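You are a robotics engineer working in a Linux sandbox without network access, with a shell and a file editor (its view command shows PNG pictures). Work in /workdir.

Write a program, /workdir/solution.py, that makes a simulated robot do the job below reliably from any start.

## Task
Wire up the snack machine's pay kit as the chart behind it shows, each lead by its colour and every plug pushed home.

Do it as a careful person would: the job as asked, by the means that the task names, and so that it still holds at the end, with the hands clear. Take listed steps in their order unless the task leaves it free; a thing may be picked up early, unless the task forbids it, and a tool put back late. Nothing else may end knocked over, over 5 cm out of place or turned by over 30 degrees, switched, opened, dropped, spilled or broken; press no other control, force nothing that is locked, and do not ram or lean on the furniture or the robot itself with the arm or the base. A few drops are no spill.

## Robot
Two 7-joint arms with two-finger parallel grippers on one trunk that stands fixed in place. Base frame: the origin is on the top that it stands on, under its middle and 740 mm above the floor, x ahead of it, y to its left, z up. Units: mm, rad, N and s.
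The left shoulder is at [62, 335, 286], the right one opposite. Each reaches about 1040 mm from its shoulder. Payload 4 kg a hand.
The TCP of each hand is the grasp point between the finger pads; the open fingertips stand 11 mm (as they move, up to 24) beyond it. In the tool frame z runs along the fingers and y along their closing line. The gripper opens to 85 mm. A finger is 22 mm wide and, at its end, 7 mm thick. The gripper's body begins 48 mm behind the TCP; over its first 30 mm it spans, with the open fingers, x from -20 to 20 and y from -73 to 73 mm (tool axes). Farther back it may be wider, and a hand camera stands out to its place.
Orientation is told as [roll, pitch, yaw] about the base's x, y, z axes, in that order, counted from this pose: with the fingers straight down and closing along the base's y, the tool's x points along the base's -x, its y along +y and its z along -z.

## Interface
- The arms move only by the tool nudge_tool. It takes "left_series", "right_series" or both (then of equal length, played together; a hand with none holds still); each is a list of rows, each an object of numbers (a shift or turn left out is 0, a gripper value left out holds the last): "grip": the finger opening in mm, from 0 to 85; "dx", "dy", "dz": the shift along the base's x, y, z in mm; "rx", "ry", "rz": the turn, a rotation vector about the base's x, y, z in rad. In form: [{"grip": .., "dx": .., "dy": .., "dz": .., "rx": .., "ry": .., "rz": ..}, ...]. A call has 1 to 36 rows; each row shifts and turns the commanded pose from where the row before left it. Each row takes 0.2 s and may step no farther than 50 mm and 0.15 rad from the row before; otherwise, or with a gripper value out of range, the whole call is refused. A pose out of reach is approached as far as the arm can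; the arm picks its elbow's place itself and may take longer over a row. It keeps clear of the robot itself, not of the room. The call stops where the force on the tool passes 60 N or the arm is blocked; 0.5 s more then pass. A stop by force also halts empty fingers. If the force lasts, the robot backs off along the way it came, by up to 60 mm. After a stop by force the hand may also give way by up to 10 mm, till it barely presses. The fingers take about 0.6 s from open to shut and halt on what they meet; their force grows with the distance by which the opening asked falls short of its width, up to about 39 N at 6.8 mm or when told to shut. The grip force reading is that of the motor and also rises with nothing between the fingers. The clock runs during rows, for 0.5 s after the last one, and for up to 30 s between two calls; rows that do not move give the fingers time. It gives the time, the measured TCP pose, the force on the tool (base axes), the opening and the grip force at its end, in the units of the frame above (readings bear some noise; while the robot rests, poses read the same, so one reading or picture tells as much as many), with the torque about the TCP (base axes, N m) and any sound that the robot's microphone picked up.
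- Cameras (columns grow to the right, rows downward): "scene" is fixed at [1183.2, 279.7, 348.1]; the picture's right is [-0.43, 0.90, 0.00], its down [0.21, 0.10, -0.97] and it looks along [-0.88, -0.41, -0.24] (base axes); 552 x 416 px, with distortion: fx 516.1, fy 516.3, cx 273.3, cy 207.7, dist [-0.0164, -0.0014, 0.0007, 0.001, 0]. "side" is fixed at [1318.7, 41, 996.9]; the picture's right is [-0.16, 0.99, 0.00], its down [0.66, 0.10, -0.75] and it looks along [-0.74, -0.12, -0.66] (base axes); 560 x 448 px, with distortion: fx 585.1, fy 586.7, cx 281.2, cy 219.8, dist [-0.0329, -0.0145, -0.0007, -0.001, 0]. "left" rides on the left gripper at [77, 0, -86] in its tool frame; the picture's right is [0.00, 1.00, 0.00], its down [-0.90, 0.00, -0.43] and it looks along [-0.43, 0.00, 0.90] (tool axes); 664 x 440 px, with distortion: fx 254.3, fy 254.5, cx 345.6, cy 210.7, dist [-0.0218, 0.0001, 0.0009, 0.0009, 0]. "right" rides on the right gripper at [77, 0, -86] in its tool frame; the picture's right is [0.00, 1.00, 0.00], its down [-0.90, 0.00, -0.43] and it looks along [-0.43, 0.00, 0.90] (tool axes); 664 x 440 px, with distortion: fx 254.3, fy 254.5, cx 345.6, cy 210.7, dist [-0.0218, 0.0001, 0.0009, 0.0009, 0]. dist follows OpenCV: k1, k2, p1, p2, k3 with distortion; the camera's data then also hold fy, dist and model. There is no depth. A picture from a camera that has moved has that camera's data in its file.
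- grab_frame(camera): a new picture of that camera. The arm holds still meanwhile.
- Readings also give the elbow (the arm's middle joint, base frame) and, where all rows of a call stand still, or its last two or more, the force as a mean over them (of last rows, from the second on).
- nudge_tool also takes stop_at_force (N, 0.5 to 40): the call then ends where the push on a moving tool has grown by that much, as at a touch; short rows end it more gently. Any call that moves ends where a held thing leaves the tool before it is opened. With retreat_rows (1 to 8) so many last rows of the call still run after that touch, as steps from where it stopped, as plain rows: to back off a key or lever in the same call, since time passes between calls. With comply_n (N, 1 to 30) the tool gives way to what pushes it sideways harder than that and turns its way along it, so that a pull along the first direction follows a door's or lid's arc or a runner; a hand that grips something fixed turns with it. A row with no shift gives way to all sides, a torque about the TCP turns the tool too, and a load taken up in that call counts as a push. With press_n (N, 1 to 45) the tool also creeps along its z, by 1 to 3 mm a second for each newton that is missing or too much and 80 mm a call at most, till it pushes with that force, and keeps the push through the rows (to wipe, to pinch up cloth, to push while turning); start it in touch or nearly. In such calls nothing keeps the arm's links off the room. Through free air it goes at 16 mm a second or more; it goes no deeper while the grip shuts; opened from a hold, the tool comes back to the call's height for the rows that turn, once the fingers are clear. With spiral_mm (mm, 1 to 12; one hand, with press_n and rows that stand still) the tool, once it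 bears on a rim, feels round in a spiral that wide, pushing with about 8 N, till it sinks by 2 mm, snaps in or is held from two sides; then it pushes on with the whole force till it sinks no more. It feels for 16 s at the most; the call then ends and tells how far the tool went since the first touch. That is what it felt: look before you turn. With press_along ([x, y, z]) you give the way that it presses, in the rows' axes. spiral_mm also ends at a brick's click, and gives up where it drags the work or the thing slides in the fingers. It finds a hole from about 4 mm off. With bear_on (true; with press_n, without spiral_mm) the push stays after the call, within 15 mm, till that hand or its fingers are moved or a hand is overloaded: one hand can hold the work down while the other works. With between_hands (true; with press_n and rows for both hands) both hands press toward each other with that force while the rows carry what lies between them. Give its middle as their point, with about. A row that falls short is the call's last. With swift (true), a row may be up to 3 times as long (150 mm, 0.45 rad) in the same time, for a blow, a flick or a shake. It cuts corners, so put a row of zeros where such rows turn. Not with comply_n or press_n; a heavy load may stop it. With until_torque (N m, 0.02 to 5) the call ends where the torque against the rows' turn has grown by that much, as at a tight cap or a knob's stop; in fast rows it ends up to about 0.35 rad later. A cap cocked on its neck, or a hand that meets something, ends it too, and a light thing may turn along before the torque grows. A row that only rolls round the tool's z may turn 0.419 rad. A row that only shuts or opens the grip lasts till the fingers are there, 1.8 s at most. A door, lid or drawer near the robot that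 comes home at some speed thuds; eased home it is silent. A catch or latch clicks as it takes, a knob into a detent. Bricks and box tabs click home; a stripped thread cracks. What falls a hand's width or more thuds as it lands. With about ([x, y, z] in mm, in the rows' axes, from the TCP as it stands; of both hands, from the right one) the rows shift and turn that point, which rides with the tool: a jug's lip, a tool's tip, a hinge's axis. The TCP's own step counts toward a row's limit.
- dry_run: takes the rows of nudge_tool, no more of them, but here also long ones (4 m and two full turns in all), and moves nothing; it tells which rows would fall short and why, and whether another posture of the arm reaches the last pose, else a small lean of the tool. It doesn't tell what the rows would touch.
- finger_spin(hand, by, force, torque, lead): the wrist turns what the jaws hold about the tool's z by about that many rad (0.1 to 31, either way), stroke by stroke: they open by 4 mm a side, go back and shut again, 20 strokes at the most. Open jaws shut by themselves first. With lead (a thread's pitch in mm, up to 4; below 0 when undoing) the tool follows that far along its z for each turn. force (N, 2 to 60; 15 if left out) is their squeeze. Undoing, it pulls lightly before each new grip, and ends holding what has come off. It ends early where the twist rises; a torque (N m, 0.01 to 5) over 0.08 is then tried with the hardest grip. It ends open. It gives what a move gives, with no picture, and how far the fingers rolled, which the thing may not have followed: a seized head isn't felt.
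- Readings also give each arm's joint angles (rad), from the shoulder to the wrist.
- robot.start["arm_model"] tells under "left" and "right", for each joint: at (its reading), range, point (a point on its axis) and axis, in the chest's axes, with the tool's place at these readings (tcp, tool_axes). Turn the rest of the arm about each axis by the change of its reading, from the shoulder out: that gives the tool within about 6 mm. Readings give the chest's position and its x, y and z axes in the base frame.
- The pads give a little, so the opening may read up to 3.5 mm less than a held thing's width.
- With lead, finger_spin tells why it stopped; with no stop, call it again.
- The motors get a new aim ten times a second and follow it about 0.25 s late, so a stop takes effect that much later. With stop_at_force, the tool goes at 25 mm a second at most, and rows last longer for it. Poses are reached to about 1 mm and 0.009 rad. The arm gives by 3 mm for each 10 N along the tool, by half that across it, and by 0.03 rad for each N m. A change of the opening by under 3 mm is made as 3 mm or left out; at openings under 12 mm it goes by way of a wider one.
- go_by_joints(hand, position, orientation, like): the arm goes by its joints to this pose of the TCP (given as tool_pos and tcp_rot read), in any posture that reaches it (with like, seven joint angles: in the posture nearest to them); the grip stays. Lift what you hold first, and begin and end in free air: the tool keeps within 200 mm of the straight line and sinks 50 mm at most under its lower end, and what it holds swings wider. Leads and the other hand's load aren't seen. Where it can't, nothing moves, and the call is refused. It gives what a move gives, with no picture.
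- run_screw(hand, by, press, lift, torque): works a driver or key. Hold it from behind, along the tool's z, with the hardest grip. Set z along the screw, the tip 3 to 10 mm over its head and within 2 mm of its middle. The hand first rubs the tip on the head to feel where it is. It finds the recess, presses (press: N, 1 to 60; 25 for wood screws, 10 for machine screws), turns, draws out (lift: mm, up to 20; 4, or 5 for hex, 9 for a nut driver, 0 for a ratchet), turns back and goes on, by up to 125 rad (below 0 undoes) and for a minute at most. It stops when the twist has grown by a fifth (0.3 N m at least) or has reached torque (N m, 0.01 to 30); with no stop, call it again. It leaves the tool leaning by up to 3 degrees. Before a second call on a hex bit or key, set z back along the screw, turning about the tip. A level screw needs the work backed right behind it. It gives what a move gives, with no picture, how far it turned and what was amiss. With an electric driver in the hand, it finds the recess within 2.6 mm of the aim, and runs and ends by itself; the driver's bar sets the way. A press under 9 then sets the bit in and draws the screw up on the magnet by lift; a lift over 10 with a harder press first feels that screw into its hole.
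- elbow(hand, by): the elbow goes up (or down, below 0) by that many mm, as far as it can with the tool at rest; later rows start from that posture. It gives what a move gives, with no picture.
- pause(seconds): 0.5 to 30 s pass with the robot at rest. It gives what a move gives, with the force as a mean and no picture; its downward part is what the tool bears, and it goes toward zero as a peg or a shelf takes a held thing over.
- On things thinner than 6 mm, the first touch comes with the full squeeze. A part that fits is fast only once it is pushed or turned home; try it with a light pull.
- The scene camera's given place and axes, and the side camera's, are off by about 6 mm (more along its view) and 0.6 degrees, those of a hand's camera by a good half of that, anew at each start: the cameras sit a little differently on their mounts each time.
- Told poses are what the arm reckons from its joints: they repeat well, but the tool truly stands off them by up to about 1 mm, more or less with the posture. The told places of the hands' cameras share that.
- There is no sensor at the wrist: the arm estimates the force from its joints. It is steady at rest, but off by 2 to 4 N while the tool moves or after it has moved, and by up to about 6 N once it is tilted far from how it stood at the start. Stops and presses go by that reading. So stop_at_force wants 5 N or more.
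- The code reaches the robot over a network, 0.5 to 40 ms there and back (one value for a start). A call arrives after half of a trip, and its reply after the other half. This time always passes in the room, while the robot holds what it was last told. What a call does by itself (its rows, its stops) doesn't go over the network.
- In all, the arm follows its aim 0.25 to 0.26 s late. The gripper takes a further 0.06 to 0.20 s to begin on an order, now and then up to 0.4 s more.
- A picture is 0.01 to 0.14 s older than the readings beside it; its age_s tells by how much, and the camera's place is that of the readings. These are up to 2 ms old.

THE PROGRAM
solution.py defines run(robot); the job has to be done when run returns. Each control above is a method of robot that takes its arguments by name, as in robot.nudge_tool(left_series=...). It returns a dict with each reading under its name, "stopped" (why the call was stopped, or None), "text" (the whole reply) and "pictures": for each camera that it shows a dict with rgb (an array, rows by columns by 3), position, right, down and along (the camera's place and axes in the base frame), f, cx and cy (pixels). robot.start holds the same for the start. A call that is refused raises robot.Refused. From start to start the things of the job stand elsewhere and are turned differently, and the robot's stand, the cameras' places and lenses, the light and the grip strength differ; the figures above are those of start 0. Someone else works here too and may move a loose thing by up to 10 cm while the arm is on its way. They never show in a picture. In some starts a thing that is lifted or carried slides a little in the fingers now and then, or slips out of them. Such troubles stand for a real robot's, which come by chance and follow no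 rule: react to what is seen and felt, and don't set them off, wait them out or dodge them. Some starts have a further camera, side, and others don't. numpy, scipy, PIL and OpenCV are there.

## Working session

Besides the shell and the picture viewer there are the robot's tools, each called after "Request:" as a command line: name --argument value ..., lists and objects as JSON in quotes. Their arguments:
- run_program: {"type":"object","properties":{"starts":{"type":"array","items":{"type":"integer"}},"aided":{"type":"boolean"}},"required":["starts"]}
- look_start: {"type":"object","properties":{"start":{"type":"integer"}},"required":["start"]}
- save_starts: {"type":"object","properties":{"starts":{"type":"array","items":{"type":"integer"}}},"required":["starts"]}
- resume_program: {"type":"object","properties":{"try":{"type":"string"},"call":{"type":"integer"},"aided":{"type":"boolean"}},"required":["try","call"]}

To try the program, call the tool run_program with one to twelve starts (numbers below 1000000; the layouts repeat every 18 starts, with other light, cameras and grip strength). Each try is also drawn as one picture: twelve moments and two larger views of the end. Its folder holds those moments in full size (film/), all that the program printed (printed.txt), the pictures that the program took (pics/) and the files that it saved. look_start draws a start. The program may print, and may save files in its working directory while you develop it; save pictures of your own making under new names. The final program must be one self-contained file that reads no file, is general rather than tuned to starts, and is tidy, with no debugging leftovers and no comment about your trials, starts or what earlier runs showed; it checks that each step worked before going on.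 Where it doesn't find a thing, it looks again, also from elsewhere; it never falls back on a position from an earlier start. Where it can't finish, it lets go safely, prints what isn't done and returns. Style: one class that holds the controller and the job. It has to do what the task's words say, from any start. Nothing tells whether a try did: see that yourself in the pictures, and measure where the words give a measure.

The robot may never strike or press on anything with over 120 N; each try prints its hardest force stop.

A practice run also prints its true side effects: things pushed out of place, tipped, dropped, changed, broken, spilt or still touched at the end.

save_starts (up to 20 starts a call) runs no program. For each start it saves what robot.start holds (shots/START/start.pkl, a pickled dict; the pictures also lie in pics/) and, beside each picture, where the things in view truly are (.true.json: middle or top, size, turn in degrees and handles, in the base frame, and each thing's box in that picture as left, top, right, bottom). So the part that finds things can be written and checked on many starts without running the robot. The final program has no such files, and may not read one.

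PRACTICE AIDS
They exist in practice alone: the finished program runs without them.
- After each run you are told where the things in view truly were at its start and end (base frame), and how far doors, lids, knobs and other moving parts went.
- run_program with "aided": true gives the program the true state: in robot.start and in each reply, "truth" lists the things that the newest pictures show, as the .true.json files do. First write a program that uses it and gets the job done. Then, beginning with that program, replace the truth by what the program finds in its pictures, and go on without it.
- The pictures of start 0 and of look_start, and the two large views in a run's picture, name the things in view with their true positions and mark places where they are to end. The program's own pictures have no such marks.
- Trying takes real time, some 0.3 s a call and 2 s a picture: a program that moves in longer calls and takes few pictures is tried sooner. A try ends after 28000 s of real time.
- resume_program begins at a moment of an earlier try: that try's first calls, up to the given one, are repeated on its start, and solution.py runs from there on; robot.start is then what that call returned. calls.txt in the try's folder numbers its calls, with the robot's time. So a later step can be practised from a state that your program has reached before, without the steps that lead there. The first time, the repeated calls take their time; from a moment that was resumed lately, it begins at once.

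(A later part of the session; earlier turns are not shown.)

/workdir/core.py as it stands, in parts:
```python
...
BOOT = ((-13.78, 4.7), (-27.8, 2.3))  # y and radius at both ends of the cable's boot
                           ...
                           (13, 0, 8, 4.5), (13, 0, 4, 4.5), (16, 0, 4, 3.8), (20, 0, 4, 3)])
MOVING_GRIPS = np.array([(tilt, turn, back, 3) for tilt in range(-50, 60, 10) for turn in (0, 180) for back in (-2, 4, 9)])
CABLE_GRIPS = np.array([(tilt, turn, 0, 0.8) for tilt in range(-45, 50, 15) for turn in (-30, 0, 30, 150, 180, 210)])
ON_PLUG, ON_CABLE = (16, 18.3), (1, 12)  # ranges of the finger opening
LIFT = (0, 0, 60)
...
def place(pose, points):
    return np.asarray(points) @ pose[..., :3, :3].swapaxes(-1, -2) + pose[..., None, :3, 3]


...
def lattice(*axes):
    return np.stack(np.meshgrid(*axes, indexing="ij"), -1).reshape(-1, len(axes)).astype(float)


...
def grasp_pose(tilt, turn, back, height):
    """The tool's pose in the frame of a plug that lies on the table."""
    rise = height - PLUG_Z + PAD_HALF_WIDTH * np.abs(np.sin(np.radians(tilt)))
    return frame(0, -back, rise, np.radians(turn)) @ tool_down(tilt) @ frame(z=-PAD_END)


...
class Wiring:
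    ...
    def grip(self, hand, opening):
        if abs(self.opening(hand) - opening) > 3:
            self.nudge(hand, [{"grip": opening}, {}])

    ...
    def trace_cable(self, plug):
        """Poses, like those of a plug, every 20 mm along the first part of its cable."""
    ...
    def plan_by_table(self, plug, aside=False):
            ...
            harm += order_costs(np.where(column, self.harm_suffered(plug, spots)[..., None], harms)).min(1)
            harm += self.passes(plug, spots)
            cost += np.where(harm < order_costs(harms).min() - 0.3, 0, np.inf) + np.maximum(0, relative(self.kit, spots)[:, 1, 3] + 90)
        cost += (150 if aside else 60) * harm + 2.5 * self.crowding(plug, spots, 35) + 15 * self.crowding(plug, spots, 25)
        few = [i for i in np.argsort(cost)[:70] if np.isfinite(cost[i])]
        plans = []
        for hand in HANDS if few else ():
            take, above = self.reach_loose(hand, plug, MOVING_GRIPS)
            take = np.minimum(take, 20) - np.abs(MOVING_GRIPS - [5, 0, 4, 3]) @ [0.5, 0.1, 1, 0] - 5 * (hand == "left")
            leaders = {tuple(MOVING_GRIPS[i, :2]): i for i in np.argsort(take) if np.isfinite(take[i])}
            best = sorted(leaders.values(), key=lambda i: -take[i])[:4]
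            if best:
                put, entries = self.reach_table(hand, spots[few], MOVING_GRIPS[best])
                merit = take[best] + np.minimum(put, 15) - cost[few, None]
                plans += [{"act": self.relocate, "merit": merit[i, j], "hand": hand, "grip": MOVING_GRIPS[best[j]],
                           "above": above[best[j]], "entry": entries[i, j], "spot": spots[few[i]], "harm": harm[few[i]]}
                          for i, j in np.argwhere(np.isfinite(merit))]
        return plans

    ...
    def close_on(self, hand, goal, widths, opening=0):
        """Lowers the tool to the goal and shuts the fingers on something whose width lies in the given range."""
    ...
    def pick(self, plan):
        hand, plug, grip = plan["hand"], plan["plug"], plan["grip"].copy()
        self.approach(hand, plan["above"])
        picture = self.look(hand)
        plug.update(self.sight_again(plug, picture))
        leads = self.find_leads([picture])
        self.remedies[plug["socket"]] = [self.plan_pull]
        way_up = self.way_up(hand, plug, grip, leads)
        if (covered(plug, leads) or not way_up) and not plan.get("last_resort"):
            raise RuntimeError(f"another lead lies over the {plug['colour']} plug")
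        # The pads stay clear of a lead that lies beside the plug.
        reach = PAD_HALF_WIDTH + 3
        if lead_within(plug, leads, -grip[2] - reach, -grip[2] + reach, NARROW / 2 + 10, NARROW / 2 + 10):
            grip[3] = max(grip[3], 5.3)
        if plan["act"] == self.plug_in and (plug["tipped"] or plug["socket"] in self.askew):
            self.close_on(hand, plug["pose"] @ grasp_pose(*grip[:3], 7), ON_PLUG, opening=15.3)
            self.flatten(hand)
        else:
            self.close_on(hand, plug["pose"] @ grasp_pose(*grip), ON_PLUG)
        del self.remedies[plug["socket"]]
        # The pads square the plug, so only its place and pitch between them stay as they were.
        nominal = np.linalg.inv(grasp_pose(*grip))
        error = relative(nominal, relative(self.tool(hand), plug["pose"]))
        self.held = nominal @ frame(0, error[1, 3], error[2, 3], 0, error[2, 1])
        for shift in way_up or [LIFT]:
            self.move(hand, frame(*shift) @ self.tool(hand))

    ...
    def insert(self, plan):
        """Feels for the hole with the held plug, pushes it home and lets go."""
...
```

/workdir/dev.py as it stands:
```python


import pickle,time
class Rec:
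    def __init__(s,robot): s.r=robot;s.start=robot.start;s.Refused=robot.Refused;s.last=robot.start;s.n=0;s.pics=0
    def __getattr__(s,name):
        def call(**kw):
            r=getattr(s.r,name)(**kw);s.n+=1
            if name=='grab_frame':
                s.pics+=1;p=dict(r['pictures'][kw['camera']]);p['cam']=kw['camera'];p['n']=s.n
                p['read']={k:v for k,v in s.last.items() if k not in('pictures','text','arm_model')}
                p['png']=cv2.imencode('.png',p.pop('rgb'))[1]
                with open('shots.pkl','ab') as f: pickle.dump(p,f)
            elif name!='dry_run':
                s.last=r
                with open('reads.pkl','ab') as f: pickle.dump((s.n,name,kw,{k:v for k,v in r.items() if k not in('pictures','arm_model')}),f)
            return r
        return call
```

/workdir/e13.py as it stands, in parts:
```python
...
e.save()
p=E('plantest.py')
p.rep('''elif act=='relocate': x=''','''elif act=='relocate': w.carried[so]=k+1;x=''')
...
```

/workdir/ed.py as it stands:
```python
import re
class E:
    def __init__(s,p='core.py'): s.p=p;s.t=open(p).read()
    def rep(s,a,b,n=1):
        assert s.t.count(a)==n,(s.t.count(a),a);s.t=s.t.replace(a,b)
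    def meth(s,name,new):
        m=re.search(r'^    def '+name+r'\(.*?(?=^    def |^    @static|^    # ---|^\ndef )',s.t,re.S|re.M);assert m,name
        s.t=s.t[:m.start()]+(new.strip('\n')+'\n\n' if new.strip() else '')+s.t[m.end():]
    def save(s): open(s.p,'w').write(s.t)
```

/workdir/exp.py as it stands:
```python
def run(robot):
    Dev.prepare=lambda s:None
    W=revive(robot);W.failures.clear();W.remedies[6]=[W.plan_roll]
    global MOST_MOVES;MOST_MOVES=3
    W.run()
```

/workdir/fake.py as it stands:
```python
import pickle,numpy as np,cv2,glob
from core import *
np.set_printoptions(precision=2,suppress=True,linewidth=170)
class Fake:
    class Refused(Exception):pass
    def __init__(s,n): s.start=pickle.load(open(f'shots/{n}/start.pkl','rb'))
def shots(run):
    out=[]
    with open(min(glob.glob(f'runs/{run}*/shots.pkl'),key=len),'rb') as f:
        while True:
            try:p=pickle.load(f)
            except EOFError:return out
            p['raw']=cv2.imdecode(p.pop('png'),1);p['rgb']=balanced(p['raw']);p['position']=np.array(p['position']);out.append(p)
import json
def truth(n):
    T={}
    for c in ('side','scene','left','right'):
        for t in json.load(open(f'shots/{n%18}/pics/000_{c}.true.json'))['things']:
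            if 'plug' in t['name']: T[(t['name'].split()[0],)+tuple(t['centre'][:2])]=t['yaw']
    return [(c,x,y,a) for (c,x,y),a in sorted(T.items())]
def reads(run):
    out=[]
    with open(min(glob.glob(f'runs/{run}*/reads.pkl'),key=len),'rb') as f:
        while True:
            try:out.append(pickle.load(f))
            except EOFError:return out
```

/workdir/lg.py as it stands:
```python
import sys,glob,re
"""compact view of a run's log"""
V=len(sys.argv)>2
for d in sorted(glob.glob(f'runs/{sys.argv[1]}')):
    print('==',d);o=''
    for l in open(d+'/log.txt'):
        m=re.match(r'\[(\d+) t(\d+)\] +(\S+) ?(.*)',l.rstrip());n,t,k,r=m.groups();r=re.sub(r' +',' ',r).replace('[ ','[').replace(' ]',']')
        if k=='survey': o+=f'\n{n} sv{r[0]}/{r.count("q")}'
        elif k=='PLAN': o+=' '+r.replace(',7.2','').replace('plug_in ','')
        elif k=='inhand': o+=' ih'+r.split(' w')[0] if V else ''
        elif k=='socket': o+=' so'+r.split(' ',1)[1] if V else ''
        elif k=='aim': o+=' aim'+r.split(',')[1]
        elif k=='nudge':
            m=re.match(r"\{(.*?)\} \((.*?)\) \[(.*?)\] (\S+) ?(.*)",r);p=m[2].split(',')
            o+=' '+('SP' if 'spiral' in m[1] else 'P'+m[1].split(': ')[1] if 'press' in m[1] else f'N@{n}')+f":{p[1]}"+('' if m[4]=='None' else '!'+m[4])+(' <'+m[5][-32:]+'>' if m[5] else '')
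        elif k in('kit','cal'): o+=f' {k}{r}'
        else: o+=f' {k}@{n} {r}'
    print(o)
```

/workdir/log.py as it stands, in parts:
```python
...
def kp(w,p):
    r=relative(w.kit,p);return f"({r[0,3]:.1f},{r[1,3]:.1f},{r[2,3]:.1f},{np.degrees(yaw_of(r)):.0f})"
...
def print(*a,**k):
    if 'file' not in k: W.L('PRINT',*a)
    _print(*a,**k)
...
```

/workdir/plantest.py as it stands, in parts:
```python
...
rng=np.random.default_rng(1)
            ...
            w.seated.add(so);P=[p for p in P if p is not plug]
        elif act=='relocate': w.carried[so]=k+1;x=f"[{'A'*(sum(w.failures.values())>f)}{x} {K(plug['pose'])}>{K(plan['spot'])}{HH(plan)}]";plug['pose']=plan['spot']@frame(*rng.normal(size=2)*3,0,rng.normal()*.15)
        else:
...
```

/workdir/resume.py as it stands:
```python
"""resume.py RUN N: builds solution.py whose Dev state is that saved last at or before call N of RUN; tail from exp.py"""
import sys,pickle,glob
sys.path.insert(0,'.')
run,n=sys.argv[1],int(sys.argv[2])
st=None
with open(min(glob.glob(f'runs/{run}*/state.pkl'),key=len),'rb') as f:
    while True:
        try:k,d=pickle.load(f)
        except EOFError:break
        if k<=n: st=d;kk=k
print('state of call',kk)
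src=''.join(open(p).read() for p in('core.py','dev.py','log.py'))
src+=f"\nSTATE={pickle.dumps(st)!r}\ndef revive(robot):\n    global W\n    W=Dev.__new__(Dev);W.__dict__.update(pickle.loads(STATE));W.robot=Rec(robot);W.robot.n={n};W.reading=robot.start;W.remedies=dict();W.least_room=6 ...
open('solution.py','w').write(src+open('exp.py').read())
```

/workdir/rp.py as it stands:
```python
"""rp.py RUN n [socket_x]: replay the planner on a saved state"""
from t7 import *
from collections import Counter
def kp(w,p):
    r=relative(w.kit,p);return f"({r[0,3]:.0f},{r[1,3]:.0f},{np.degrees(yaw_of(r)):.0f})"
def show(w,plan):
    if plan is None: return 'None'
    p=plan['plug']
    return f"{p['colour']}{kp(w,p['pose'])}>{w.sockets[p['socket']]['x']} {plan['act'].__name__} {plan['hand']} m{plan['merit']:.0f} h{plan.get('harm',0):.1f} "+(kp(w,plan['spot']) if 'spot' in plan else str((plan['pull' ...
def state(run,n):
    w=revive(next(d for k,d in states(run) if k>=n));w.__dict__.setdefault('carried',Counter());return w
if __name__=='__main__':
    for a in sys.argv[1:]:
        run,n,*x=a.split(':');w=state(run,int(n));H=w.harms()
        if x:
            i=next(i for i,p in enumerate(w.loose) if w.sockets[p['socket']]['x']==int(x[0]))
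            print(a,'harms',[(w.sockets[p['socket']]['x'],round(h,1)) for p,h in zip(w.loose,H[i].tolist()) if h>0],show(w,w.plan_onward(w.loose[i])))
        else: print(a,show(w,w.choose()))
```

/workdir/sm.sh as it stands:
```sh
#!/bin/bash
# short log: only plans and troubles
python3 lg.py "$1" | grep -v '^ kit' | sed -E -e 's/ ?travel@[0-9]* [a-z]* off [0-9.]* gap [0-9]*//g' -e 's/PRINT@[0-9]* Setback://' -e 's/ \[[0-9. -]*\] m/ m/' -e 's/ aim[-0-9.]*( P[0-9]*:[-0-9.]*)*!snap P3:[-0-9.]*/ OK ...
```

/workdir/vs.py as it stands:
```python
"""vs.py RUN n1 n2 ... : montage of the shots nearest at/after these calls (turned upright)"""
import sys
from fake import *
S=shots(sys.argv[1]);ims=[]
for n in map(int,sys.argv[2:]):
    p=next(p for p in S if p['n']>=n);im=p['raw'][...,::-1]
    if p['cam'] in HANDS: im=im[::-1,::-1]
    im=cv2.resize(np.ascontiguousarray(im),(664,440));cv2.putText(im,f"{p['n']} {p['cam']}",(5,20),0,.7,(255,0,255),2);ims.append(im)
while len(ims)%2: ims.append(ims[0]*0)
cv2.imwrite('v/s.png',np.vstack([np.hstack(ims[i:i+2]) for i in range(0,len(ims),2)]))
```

View /workdir/runs/041_start159/film.png

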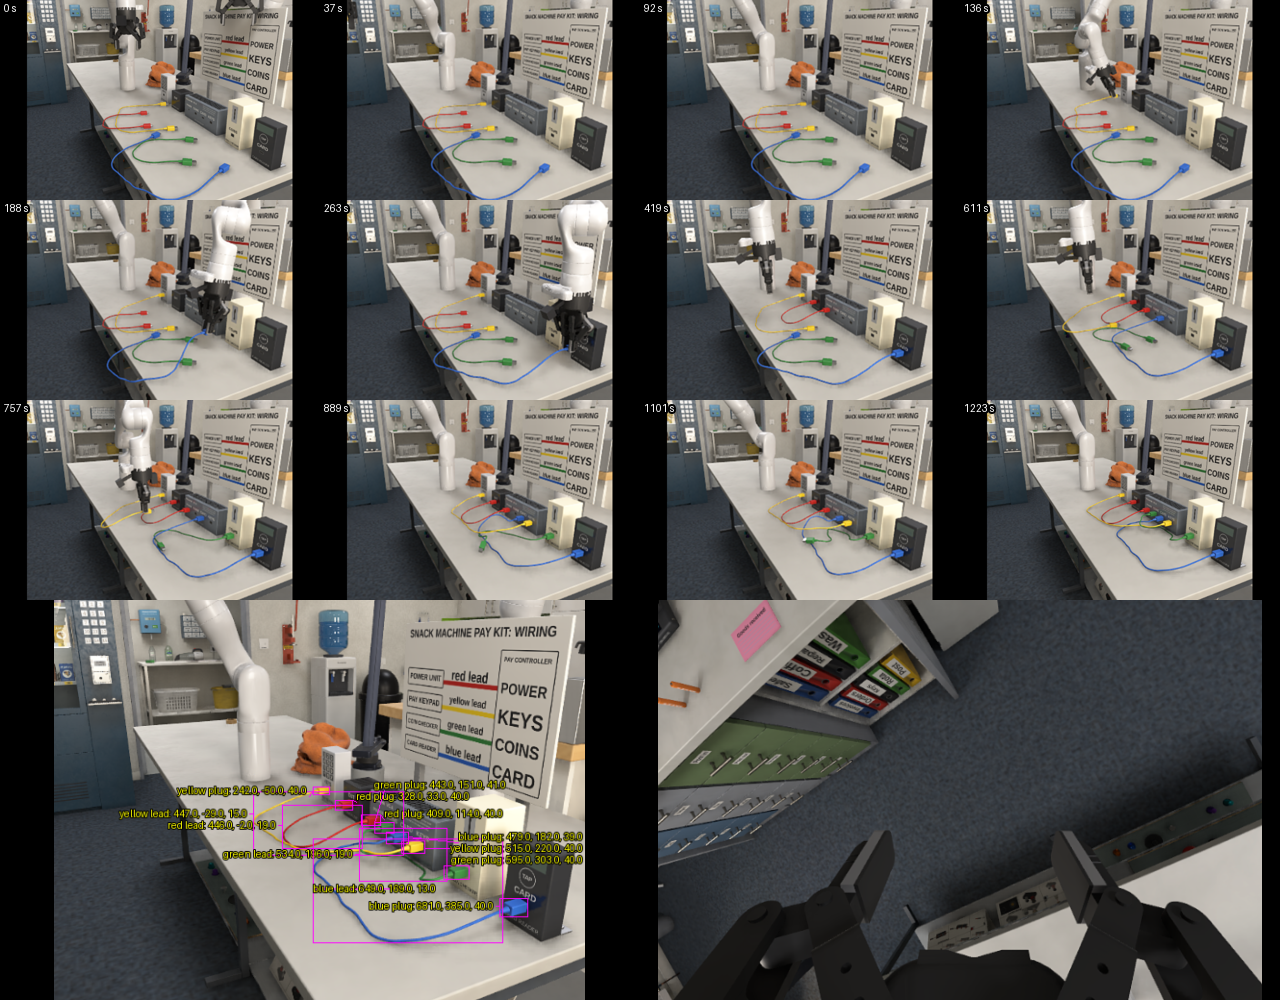

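```bash
cd /workdir && cat t7.py | head -40; grep -n "pop" runs/041_start159/log.txt | cut -c1-200; python3 rp.py 041_start159:192:190 041_start159:222:190 041_start159:242:190 041_start159:270:190 041_start159:192:-25 041_start159:192:25 041_start159:192:75 2>&1 | cut -c1-220; python3 vs.py 041_start159 192 242 270 289 306 321 356 403
```

```text
from fake import *
import sys
C=dict(red=(0,0,220),yellow=(0,190,220),green=(0,150,0),blue=(220,60,0))
def states(run):
    out=[]
    with open(f'runs/{run}/state.pkl','rb') as f:
        while True:
            try:out.append(pickle.load(f))
            except EOFError:return out
def revive(d):
    w=Wiring.__new__(Wiring);w.__dict__.update(d);w.remedies={};return w
def draw(w,tag,model=True):
    im=np.full((190,420,3),255,np.uint8);K=np.linalg.inv(w.kit)
    px=lambda p:np.c_[(p[:,0]+420)/2,(20-p[:,1])/2].astype(int)
    for c in COLOURS:
        if len(w.leads[c]):
            q=px(place(K,w.leads[c]));q=q[(q[:,1]<190)&(q[:,0]>=0)&(q[:,0]<420)];im[q[:,1],q[:,0]]=np.array(C[c])*.4+150
        so=w.sockets_for(c);E=[next((p['pose'] for p in w.loose if p['socket']==i),w.home(i)) for i in so]
        if model: cv=lead_curve(*E,w.sockets[so[0]]['length']);cv2.polylines(im,[px(place(K,np.c_[cv,0*cv[:,0]]))],False,C[c])
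        for i in so: cv2.line(im,((w.sockets[i]['x']+420)//2,0),((w.sockets[i]['x']+420)//2,8),C[c],5 if i in w.seated else 1)
    for p in w.loose: cv2.line(im,*px(place(K@p['pose'],[[0,-12,0],[0,12,0]])).tolist(),C[p['colour']],7)
    cv2.putText(im,tag,(5,180),0,.5,(255,0,255),1);cv2.rectangle(im,(0,0),(419,189),(0,0,0));return im
def sheet(ims):
    while len(ims)%3: ims.append(ims[0]*0)
    cv2.imwrite('v/s.png',np.vstack([np.hstack(ims[i:i+3]) for i in range(0,len(ims),3)]))
if __name__=='__main__':
    ims=[]
    for a in sys.argv[1:]:
        run,*r=a.split(':');S=states(run)
        for n,d in S:
            if not r or int(r[0])<=n<=int(r[1]): ims.append(draw(revive(d),f'{run[4:]} {n}'))
    sheet(ims[:21])
041_start159:192:190 harms [(25, 0.7)] green(215,-189,-36)>190 pull right m-104 h0.0 [-118.   24.    0.]
041_start159:222:190 harms [(25, 0.7)] green(215,-189,-35)>190 pull right m-104 h0.0 [-118.   24.    0.]
041_start159:242:190 harms [(25, 0.7)] green(215,-188,-35)>190 pull right m-103 h0.0 [-115.   33.    0.]
041_start159:270:190 harms [] green(215,-188,-43)>190 pull right m-100 h0.0 [-117.   25.    0.]
041_start159:192:-25 harms [(75, 1.0), (25, 0.8)] green(101,-109,-34)>-25 plug_in right m30 h0.0 
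041_start159:192:25 harms [(75, 0.3), (190, 0.2)] blue(20,-198,16)>25 plug_in right m27 h0.0 
041_start159:192:75 harms [(-75, 1.0), (-25, 0.7), (25, 1.0)] yellow(-7,-122,-18)>75 plug_in right m14 h0.0 
```

View /workdir/v/s.png

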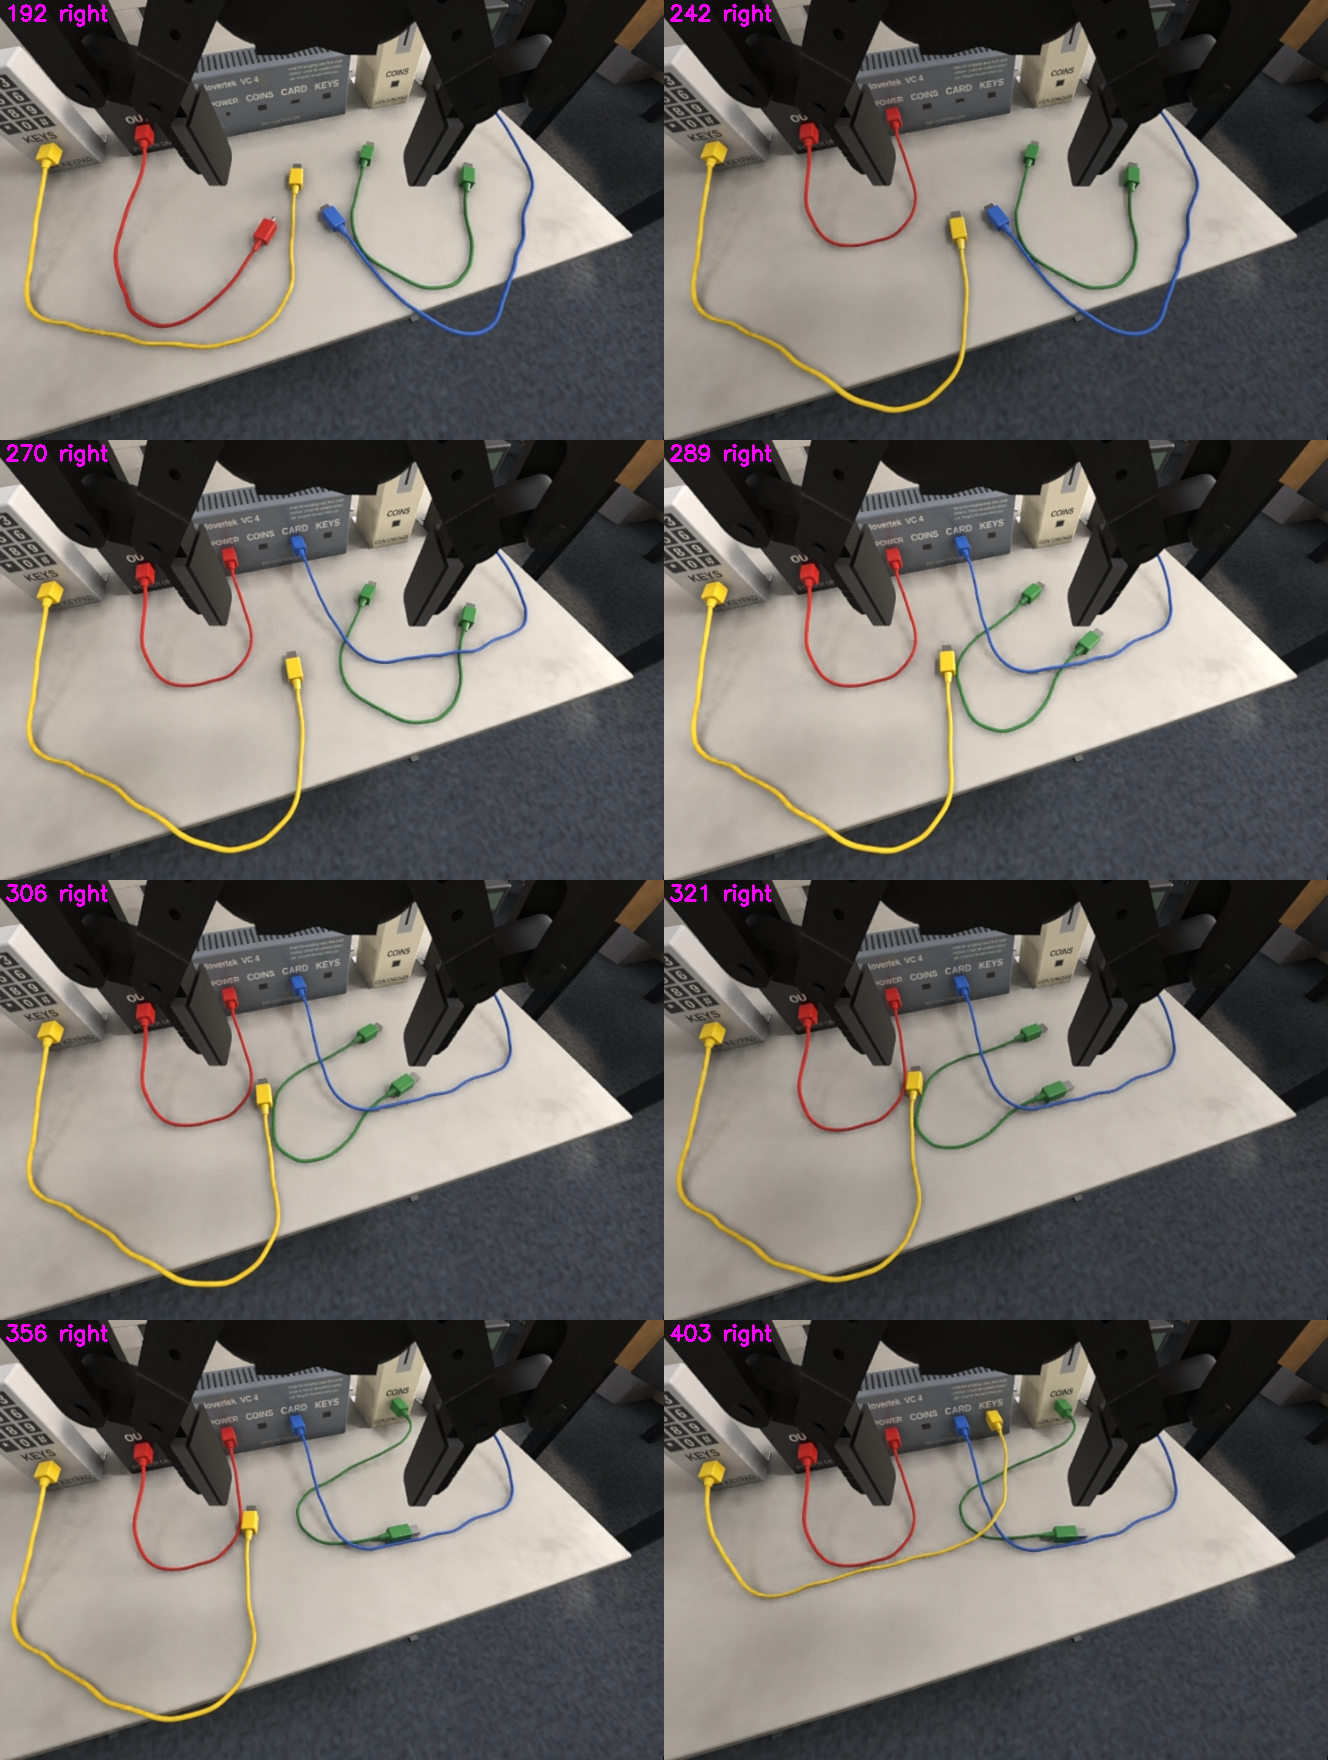

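```bash
cd /workdir && cat > /tmp/e.py <<'E'
import sys; sys.path.insert(0,'/workdir')
from ed import E
e=E()
e.rep('''MOVING_GRIPS = np.array([(tilt, turn, back, 3) for tilt in range(-50, 60, 10) for turn in (0, 180) for back in (-2, 4, 9)])
''','''MOVING_GRIPS = np.r_[lattice(range(-50, 60, 10), [0, 180], [-2, 4, 9], [3]),
                     lattice(range(-50, 60, 10), [-20, 20, 160, 200], [0], [3])]
''')
e.rep('''            take = np.minimum(take, 20) - np.abs(MOVING_GRIPS - [5, 0, 4, 3]) @ [0.5, 0.1, 1, 0] - 5 * (hand == "left")
''','''            take = np.minimum(take, 20) - np.abs(MOVING_GRIPS - [5, 0, 4, 3]) @ [0.5, 0.1, 1, 0]
            take -= 25 * (MOVING_GRIPS[:, 1] % 180 != 0) + 5 * (hand == "left")
''')
e.rep('''            self.close_on(hand, plug["pose"] @ grasp_pose(*grip), ON_PLUG)
''','''            self.close_on(hand, plug["pose"] @ grasp_pose(*grip), ON_CORNERS if grip[1] % 180 else ON_PLUG)
''')
e.rep("ON_PLUG, ON_CABLE = (16, 18.3), (1, 12)","ON_PLUG, ON_CORNERS, ON_CABLE = (16, 18.3), (16, 27), (1, 12)")
e.save()
s=open('/workdir/core.py').read()
# constants cannot use lattice before its definition
s=s.replace('''MOVING_GRIPS = np.r_[lattice(range(-50, 60, 10), [0, 180], [-2, 4, 9], [3]),
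                     lattice(range(-50, 60, 10), [-20, 20, 160, 200], [0], [3])]
''','''MOVING_GRIPS = np.array([(tilt, turn, back, 3) for tilt in range(-50, 60, 10) for turn in (0, 180) for back in (-2, 4, 9)]
                        + [(tilt, turn, 0, 3) for tilt in range(-50, 60, 10) for turn in (-20, 20, 160, 200)])
''')
open('/workdir/core.py','w').write(s)
E
python3 /tmp/e.py; sed -i "s/+(kp(w,plan\['spot'\]) if/+str(plan.get('grip',''))+(kp(w,plan['spot']) if/" rp.py; sed -i "s/w.remedies={};return w/w.remedies={};w.__dict__.setdefault('least_room',6.5);return w/" t7.py; python3 rp.py 041_start159:192:190 041_start159:242:190 041_start159:270:190 041_start159:242 041_start159:270 040_start105:254 040_start123:254 2>&1 | cut -c1-220; tail -1 /tmp/pa.txt | cut -c1-300
```

```text
041_start159:192:190 harms [(25, 0.7)] green(215,-189,-36)>190 relocate right m-84 h1.3 [ 40 -20   0   3](90,-48,-0)
041_start159:242:190 harms [(25, 0.7)] green(215,-188,-35)>190 relocate right m-85 h1.3 [ 40 -20   0   3](90,-48,-0)
041_start159:270:190 harms [] green(215,-188,-43)>190 relocate right m-67 h1.0 [ 40 -20   0   3](90,-48,-0)
041_start159:242 blue(20,-198,16)>25 plug_in right m27 h0.0 [3. 0. 8. 6.]
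041_start159:270 green(100,-108,-41)>-25 plug_in right m34 h0.0 [20.  0.  4.  3.]
040_start105:254 green(104,-104,-51)>-25 plug_in right m34 h0.0 [20.  0.  4.  3.]
040_start123:254 yellow(-9,-121,-18)>75 plug_in right m12 h0.0 [16.   0.   4.   3.8]
17 : -310 [310Lt-10 310,-70>180,-90] 310Lt2 -190 [PULL 190L 242,-95>163,-104 L48] [PULL 190L 163,-104>120,-131 L48] [PULL 190L 120,-131>70,-137 L48] -75 25 [A75t0 -25,-168>-60,-200] -25 [190Lt0 104,-75>90,-48] 190Lt12 75 59s
```

```bash
cd /workdir && cp exp_whole.py exp.py && cat exp.py && python3 resume.py 041_start159 270
```

```text
def run(robot):
    Dev.prepare=lambda s:None
    revive(robot).run()
state of call 270
```

Request:
resume_program --try "041_start159" --call 269

```text
start 159: the program ran to its end; ended at 679 s after 113 calls; force stops 0; side effects: none; picture: runs/042_start159/film.png
truly, at the start (base frame, mm): red lead middle [535.0, -136.0, 5.0]; red plug middle [420.0, -72.0, 8.0], turned 29.0 degrees; red plug middle [543.0, -6.0, 8.0], turned 28.0 degrees; yellow lead middle [471.0, -107.0, 3.0]; yellow plug middle [278.0, -30.0, 8.0], turned 26.0 degrees; yellow plug middle [532.0, 88.0, 8.0], turned 26.0 degrees; green lead middle [696.0, 79.0, 3.0]; green plug middle [736.0, 200.0, 8.0], turned 10.0 degrees; green plug middle [599.0, 175.0, 8.0], turned 10.0 degrees; blue lead middle [804.0, 110.0, -2.0]; blue plug middle [735.0, 302.0, 8.0], turned 63.0 degrees; blue plug middle [607.0, 53.0, 8.0], turned 63.0 degrees
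truly, at the end (base frame, mm): red lead middle [445.0, -3.0, 20.0]; red plug middle [328.0, 33.0, 40.0], turned 46.0 degrees; red plug middle [409.0, 114.0, 40.0], turned 46.0 degrees; yellow lead middle [472.0, -13.0, 15.0]; yellow plug middle [242.0, -50.0, 40.0], turned 45.0 degrees; yellow plug middle [514.0, 222.0, 41.0], turned 46.0 degrees; green lead middle [595.0, 158.0, 20.0]; green plug middle [595.0, 303.0, 40.0], turned 45.0 degrees; green plug middle [443.0, 151.0, 40.0], turned 46.0 degrees; blue lead middle [677.0, 174.0, 13.0]; blue plug middle [682.0, 386.0, 41.0], turned 45.0 degrees; blue plug middle [480.0, 185.0, 40.0], turned 45.0 degrees
All eight plugs are home.
```

```bash
cd /workdir && grep -v "nudge\|socket\|aim" runs/042_start159/log.txt | cut -c1-200; python3 - <<'E'
import sys; sys.path.insert(0,'/workdir')
from fake import *
print([(n,r['right_gripper_width']) for n,name,kw,r in reads('042_start159') if 295<n<325])
print([(p['n'],p['cam']) for p in shots('042_start159')])
E
```

```text
[276 t495] survey 2 y(-30.3,-200.2,7.2,-5)q0.84 g(100.3,-108.6,7.2,-41)q0.71 g(214.2,-188.4,7.2,-43)q0.65
[276 t495] PLAN green (100.3,-108.6,7.2,-41) -> -25 plug_in right [20.  0.  4.  3.] m34  h0.0/0.0  10s
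[286 t519]   inhand [-1.1   1.3   0.01] q0.85 w17.2
[300 t541] survey 2 y(-30.4,-200.0,7.2,-6)q0.84 g(215.6,-188.1,7.2,-60)q0.68
[300 t541] PLAN green (215.6,-188.1,7.2,-60) -> 190 relocate right [ 30 -20   0   3] m-7 spot(120.0,-48.0,7.2,-0) h0.0/0.0  2s
[319 t574] survey 1 y(-30.4,-200.1,7.2,-5)q0.82 g(119.6,-47.4,7.2,-17)q0.64
[319 t574] PLAN green (119.6,-47.4,7.2,-17) -> 190 plug_in left [11.5  0.   8.   4.7] m-0  h0.0/0.0  0s
[332 t596]   travel left off 0.008 gap 18
[334 t596]   inhand [-0.14  0.16  0.01] q0.79 w16.8
[348 t620] survey 1 y(-30.4,-200.0,7.2,-5)q0.84
[348 t620] PLAN yellow (-30.4,-200.0,7.2,-5) -> 75 plug_in right [11.5  0.   8.   4.7] m14  h0.0/0.0  0s
[360 t637]   inhand [-0.91  1.39  0.03] q0.75 w17.2
[382 t676] seated 0.94/-0.1 0.92/-0.0 0.92/-0.0 0.95/-0.0 0.93/0.0 0.97/-0.2 0.91/0.1 0.81/0.2 proud []
[383 t679] PRINT All eight plugs are home.
[(296, 85.2), (298, 85.2), (299, 85.2), (301, 30.0), (302, 30.0), (304, 30.0), (305, 30.0), (306, 30.0), (307, 30.0), (308, 17.2), (309, 17.2), (310, 17.2), (311, 17.2), (312, 17.2), (313, 17.2), (314, 29.5), (315, 29.5), (316, 29.5), (317, 29.5), (318, 85.2), (320, 85.2), (321, 85.2), (322, 85.2), (323, 85.2), (324, 85.2)]
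[(273, 'right'), (276, 'right'), (279, 'right'), (286, 'right'), (297, 'right'), (300, 'right'), (303, 'right'), (319, 'right'), (325, 'left'), (334, 'left'), (348, 'right'), (351, 'right'), (360, 'right'), (373, 'right'), (376, 'right'), (382, 'left')]
```

```bash
cd /workdir && python3 - <<'E'
s=open('plantest.py').read()
s=s.replace("""{'f'*int(plan['grip'][1]>0)}\"""","""{'f'*int(plan['grip'][1]>90)}{'S'*int(plan['grip'][1]%180>0)}\"""")
s=s.replace("0,rng.normal()*.15)","0,rng.normal()*.15+np.radians((plan['grip'][1]+90)%180-90))")
open('plantest.py','w').write(s)
E
(python3 plantest.py 15 0 1 2 3 4 5 6 7 > /tmp/pa.txt 2>&1 &  python3 plantest.py 16 17 8 9 10 11 12 13 14 > /tmp/pb.txt 2>&1; wait); cat /tmp/pa.txt /tmp/pb.txt | cut -c1-330
```

```text
15 : -310/2 [310Lt-10 297,-114>180,-90] 310Lt2 -190 -75 [A75t10 2,-122>-30,-160] 25 75 -25 [190t40S 225,-187>120,-48] 190Lt12 50s
0 : -310Lt3 [-190t-20 -220,-128>-210,-65] -190Lt2 190 -75 75 25 -25/2 310Lt13 12s
1 : 310Lt13 [-190Lt-10 -281,-94>-210,-48] [-310t50 -349,-94>-270,-48] -310Lt2 -190Lt2 190 25 -25 75/2 -75 16s
2 : -310Lt2 310Lt2 -190Lt2 190 25 [A75t10 -50,-94>-60,-120] -25 75 -75 20s
3 : [-310t10 -193,-141>-180,-65] -310Lt2 310Lt7/3 [-190t40S/3 -272,-32>-240,-48] -190Lt2 -75 [A25t10 -5,-151>0,-240] 75 190 -25 25 39s
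4 : [-310t20/3 -301,-196>-180,-65] -310Lt3 310Lt7/3 -190Lt2 190 -75 25 -25!0.3 75 25s
5 : -310 -190 -75 75 25 [-25t-10 78,-189>-30,-65] 310Lt3/2 [190Lt-10/2 213,-150>120,-48] 190Lt12 -25 28s
6 : -310 [PULL 310L 298,-46>200,-116 L48] [310Lt-10 200,-116>180,-90] 310Lt2 -190 -75 25 75 [-25Lt-10/3 113,-126>120,-90] -25Lt2 [190Lt-10/2 249,-92>120,-48] 190Lt12 27s
7 : -310 -190 [PULL 190L 232,-40>170,-85 L68] -75 [A75t10 7,-99>-30,-200] 25 -25Lt2/2 [310Lt-20/2 294,-145>90,-90] 310Lt2 [190Lt0 170,-85>120,-48] 190Lt10 75 51s
16 : -310 [310Lt-20S/2 330,-120>150,-90] 310Lt2 -190 25 [A75t10 -49,-149>-120,-120] -75 -25 [190Lt-10/2 225,-129>90,-48] 190Lt12 75 70s
17 : -310 [310Lt-10 310,-70>180,-90] 310Lt2 -190 [PULL 190L 242,-95>163,-104 L48] [PULL 190L 163,-104>120,-131 L48] [PULL 190L 120,-131>70,-137 L48] [190t40S 104,-75>150,-48] 190Lt12 -75 -25 75 25 35s
8 : -310 [310Lt-10/2 275,-99>90,-65] 310Lt2 -190 [190Lt-10/3 155,-108>90,-48] 190Lt12 [A-25Lt-10 21,-148>90,-90] 25 -25Lt2/2 75Lt3 -75 29s
9 : [-310t50 -335,-61>-270,-48] -310Lt2 310Lt2 -190/3 190 [A25t10/2 41,-123>120,-90] 75 -75/2 -25 25/2 35s
10 : [-310t30 -315,-144>-180,-65] -310Lt2 [PULL -190 -253,1>-184,-83 L88] -190 190 -75 25 310Lt7/3 [A75t10 -41,-85>-60,-200] -25 75 34s
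11 : [PULL -310 -336,-31>-317,-61 L148] [-310t50S -317,-61>-180,-48] -310Lt2 310Lt7/2 -190Lt2 190/2 25 75/2 -75 [-25t40 -13,-33>-30,-65] -25 24s
12 : [-310t30/3 -322,-159>-180,-65] -310Lt2 310Lt13 -190Lt2 190Lt16 -75 25/2 75 -25/2 7s
13 : [-310t40 -310,-96>-240,-48] -310Lt2 310Lt12 [-190t30 -201,-125>-210,-90] -190 190 -75 25 [A-25t10 82,-48>120,-90] 75 -25/2 33s
14 : [-310t30/3 -286,-121>-210,-65] -310Lt2 310Lt12 190 [A25t10 69,-75>60,-240] 75 -190Lt3 -75 -25/2 25/2 34s
```

```bash
cd /workdir && cp core.py core_043.py; ./sm.sh 041_start113 230 | tail -n +6; ./sm.sh 041_start121 150| tail -n +2; ./sm.sh 041_start116 150 | tail -n +8; python3 t7.py 041_start113:180:560
```

```text
189 blue (252,-37,-3) -> 310 pull L None m-125 at(250,-99,26,-90)[-21.13 -45.32 0.] 
213 yellow (-2,-139,15) -> 75 R m14 OK
248 blue (-28,-25,-3) -> 25 REL R m55 spot(0,-48,-0) 
273 green (194,-147,13) -> 190 pull L None m-91 at(199,-181,26,-78)[-44.39 -23. 0.] 
299 blue (237,-82,1) -> 310 REL L m43 spot(210,-65,-0) 
317 blue (210,-59,4) -> 310 L m1 OK
348 green (159,-145,42) -> 190 pull R None m-59 at(144,-141,26,158)[-70.77 -37.31 0.] RECOVER@357   the fingers closed to 17.3 mm, not on what they were meant to.
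372 green (155,-145,59) -> 190 pull R None m-81 at(174,-277,26,-175)[-49.8 -4.49 0.] 
389 blue (0,-46,-7) -> 25 R m35 OK
414 green (115,-106,-22) -> -25 L m-6 N@424:-114.9 <): the force on the tool changed> RECOVER@424   the left arm met something: stopped in row 3 (left hand): the force on the tool changed by as much as was asked; the commanded pos
431 green (118,-104,-24) -> -25 pull L None m-71 at(98,-153,26,58)[-5.69 -49.68 0.] 
453 green (116,-157,-29) -> -25 R m10 OK
478 green (146,-113,-19) -> 190 REL L m29 spot(120,-48,-0) 
504 green (120,-48,-1) -> 190 L m-4 OK seated@542 proud [] PRINT@543 All eight plugs are home.
50 yellow (-306,-98,11) -> -310 REL R m39 spot(-240,-48,-0) 
72 yellow (-236,-46,-7) -> -310 L m-3 OK
110 blue (287,-91,9) -> 310 L m25 OK
141 red (-200,-124,-28) -> -190 REL R m56 spot(-180,-48,-0) 
161 red (-179,-47,40) -> -190 R m29 OK
189 green (221,-69,-7) -> 190 R m34 OK
214 red (-211,-176,133) -> -75 R m36 OK
243 blue (9,-129,8) -> 25 R m37 OK
268 green (82,-52,-7) -> -25 REL R m51 spot(120,-90,-0) h1.0/0.0 
287 yellow (-33,-42,11) -> 75 R m37 OK
341 green (119,-92,-3) -> -25 R m31 OK seated@370 proud [] PRINT@373 All eight plugs are home.
219 green (20,-143,23) -> -25 REL L m40 spot(90,-90,0) h0.4/0.0 
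243 blue (6,-29,-12) -> 25 R m35 OK
265 yellow (-60,-56,54) -> 75 REL R m54 spot(-60,-90,0) h1.0/0.0 
280 yellow (-61,-74,40) -> 75 REL R m51 spot(-60,-120,0) h1.0/0.0 
297 green (90,-87,-4) -> -25 L m9 OK
330 yellow (-64,-96,35) -> 75 R m10 aim-14.7 P10:-20.2 P16:-19.4 P22:-18.7 P28:-18.5 P3:-18.4 P10:-20.3 P16:-20.1 P22:-19.7 P28:-19.2 P3:-19.2 P10:-20
408 yellow (-69,-93,36) -> 75 REL R m51 spot(-90,-48,0) 
426 yellow (-88,-40,27) -> 75 R m13 P18:-53.3 P3:-52.8 FLAT@435 -1.8 OK
453 red (-149,-71,60) -> -75 R m39 RECOVER@464   the red plug does not sit right in the fingers.
473 red (-149,-68,60) -> -75 R m38 P18:-73.3 P3:-73.1 FLAT@484 -0.2 OK seated@506 proud [] PRINT@507 All eight plugs are home.
```

View /workdir/v/s.png

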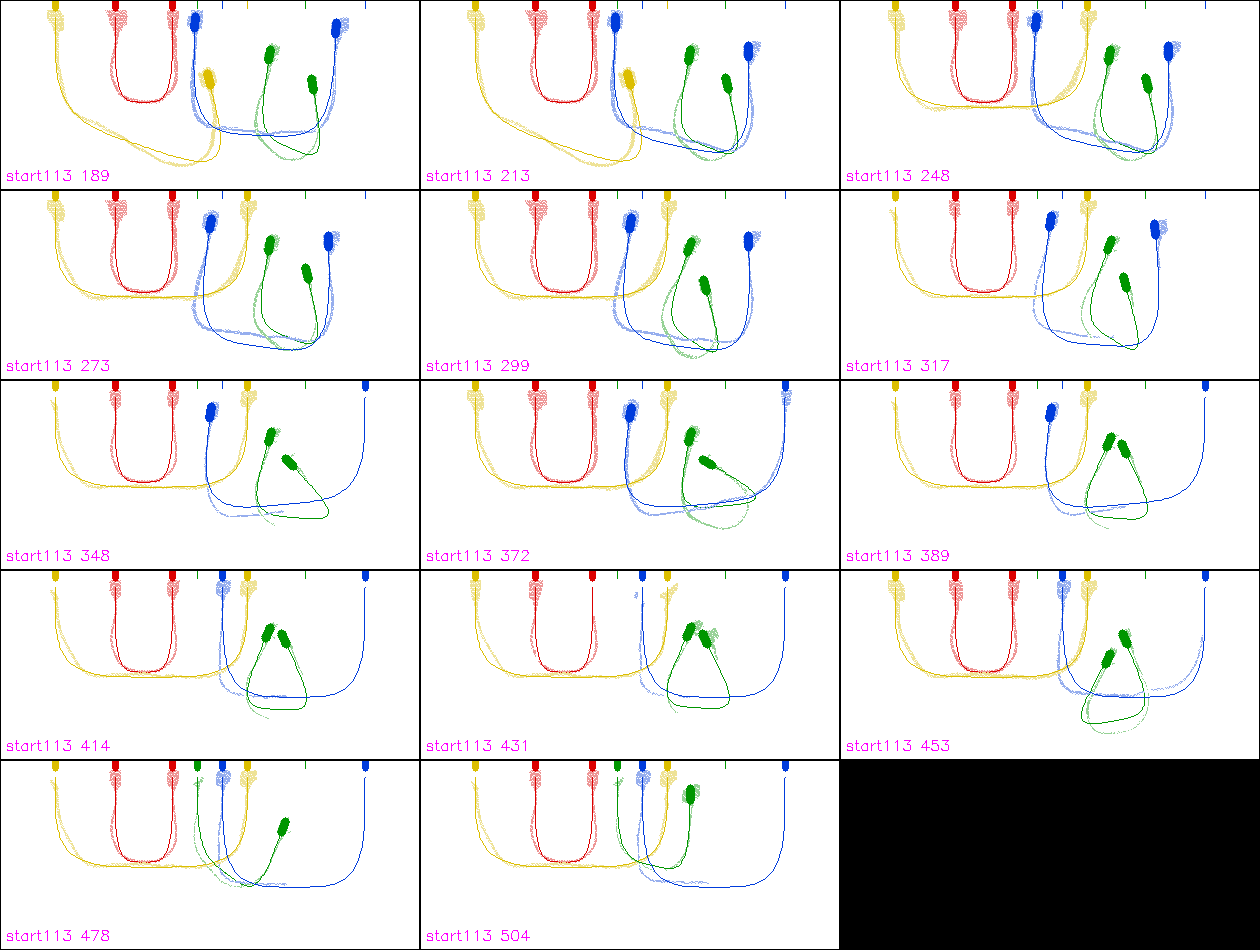

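```bash
cd /workdir && cat > /tmp/e.py <<'E'
import sys; sys.path.insert(0,'/workdir')
from ed import E
e=E()
e.rep('''        points = np.r_[place(plug["pose"], [[0, BOOT[1][0], 0]]), self.leads[plug["colour"]][::2]][:, :2]
''','''        lead, boot_end = self.leads[plug["colour"]][::2], BOOT[1][0]
        x, y, _ = place(np.linalg.inv(plug["pose"]), lead).T
        points = np.r_[place(plug["pose"], [[0, boot_end, 0]]), lead[(y < boot_end) | (np.hypot(x, y) > 70)]][:, :2]
''')
e.save()
E
python3 /tmp/e.py; cat > /tmp/q.py <<'E'
import sys; sys.path.insert(0,'/workdir')
from rp import *
for run,n in (('041_start113',348),('041_start113',372),('041_start113',431),('041_start113',189),('041_start159',440),('041_start159',563)):
    w=state(run,n)
    for p in w.loose:
        if p['colour'] in('green',): print(n,kp(w,p['pose']),*[kp(w,h) for h in w.trace_cable(p)])
E
python3 /tmp/q.py; cp core.py core_043.py && cat core.py dev.py log.py > solution.py
```

```text
348 (120,-94,-16) (109,-139,-19) (101,-157,-18) (97,-175,-24) (91,-193,-7) (90,-213,6) (94,-231,14)
348 (160,-145,42)
372 (120,-94,-11) (113,-141,-6) (110,-160,-11) (105,-179,-12) (104,-198,-0) (104,-218,8) (110,-236,29) (122,-251,48) (136,-262,57) (154,-268,69) (172,-276,76)
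372 (155,-145,59) (195,-170,58) (209,-181,48) (223,-194,52) (231,-209,12) (234,-228,1) (230,-247,-27) (220,-262,-41) (205,-273,-72) (186,-276,-85) (168,-275,-106)
431 (118,-104,-24) (102,-148,-27) (93,-164,-32) (83,-181,-27) (76,-199,-14) (74,-219,-0)
431 (150,-119,27)
189 (120,-90,-9) (114,-136,-6) (108,-154,-22) (102,-172,-19) (95,-190,-19) (92,-209,-1) (92,-229,6) (97,-248,22) (107,-265,44) (121,-278,45) (135,-291,50)
189 (205,-148,9) (210,-196,6) (214,-214,6) (214,-234,6) (213,-253,-16) (207,-271,-31) (194,-286,-49) (179,-297,-67) (160,-300,-92) (142,-296,-116) (127,-283,-130)
440 (109,-213,-126) (70,-187,-116) (52,-186,-71) (35,-188,-102) (17,-181,-130) (6,-166,-152) (2,-147,-180) (4,-128,155) (15,-112,140) (29,-100,122) (47,-93,115)
563 (-29,-65,22) (-4,-102,64) (15,-106,86)
```

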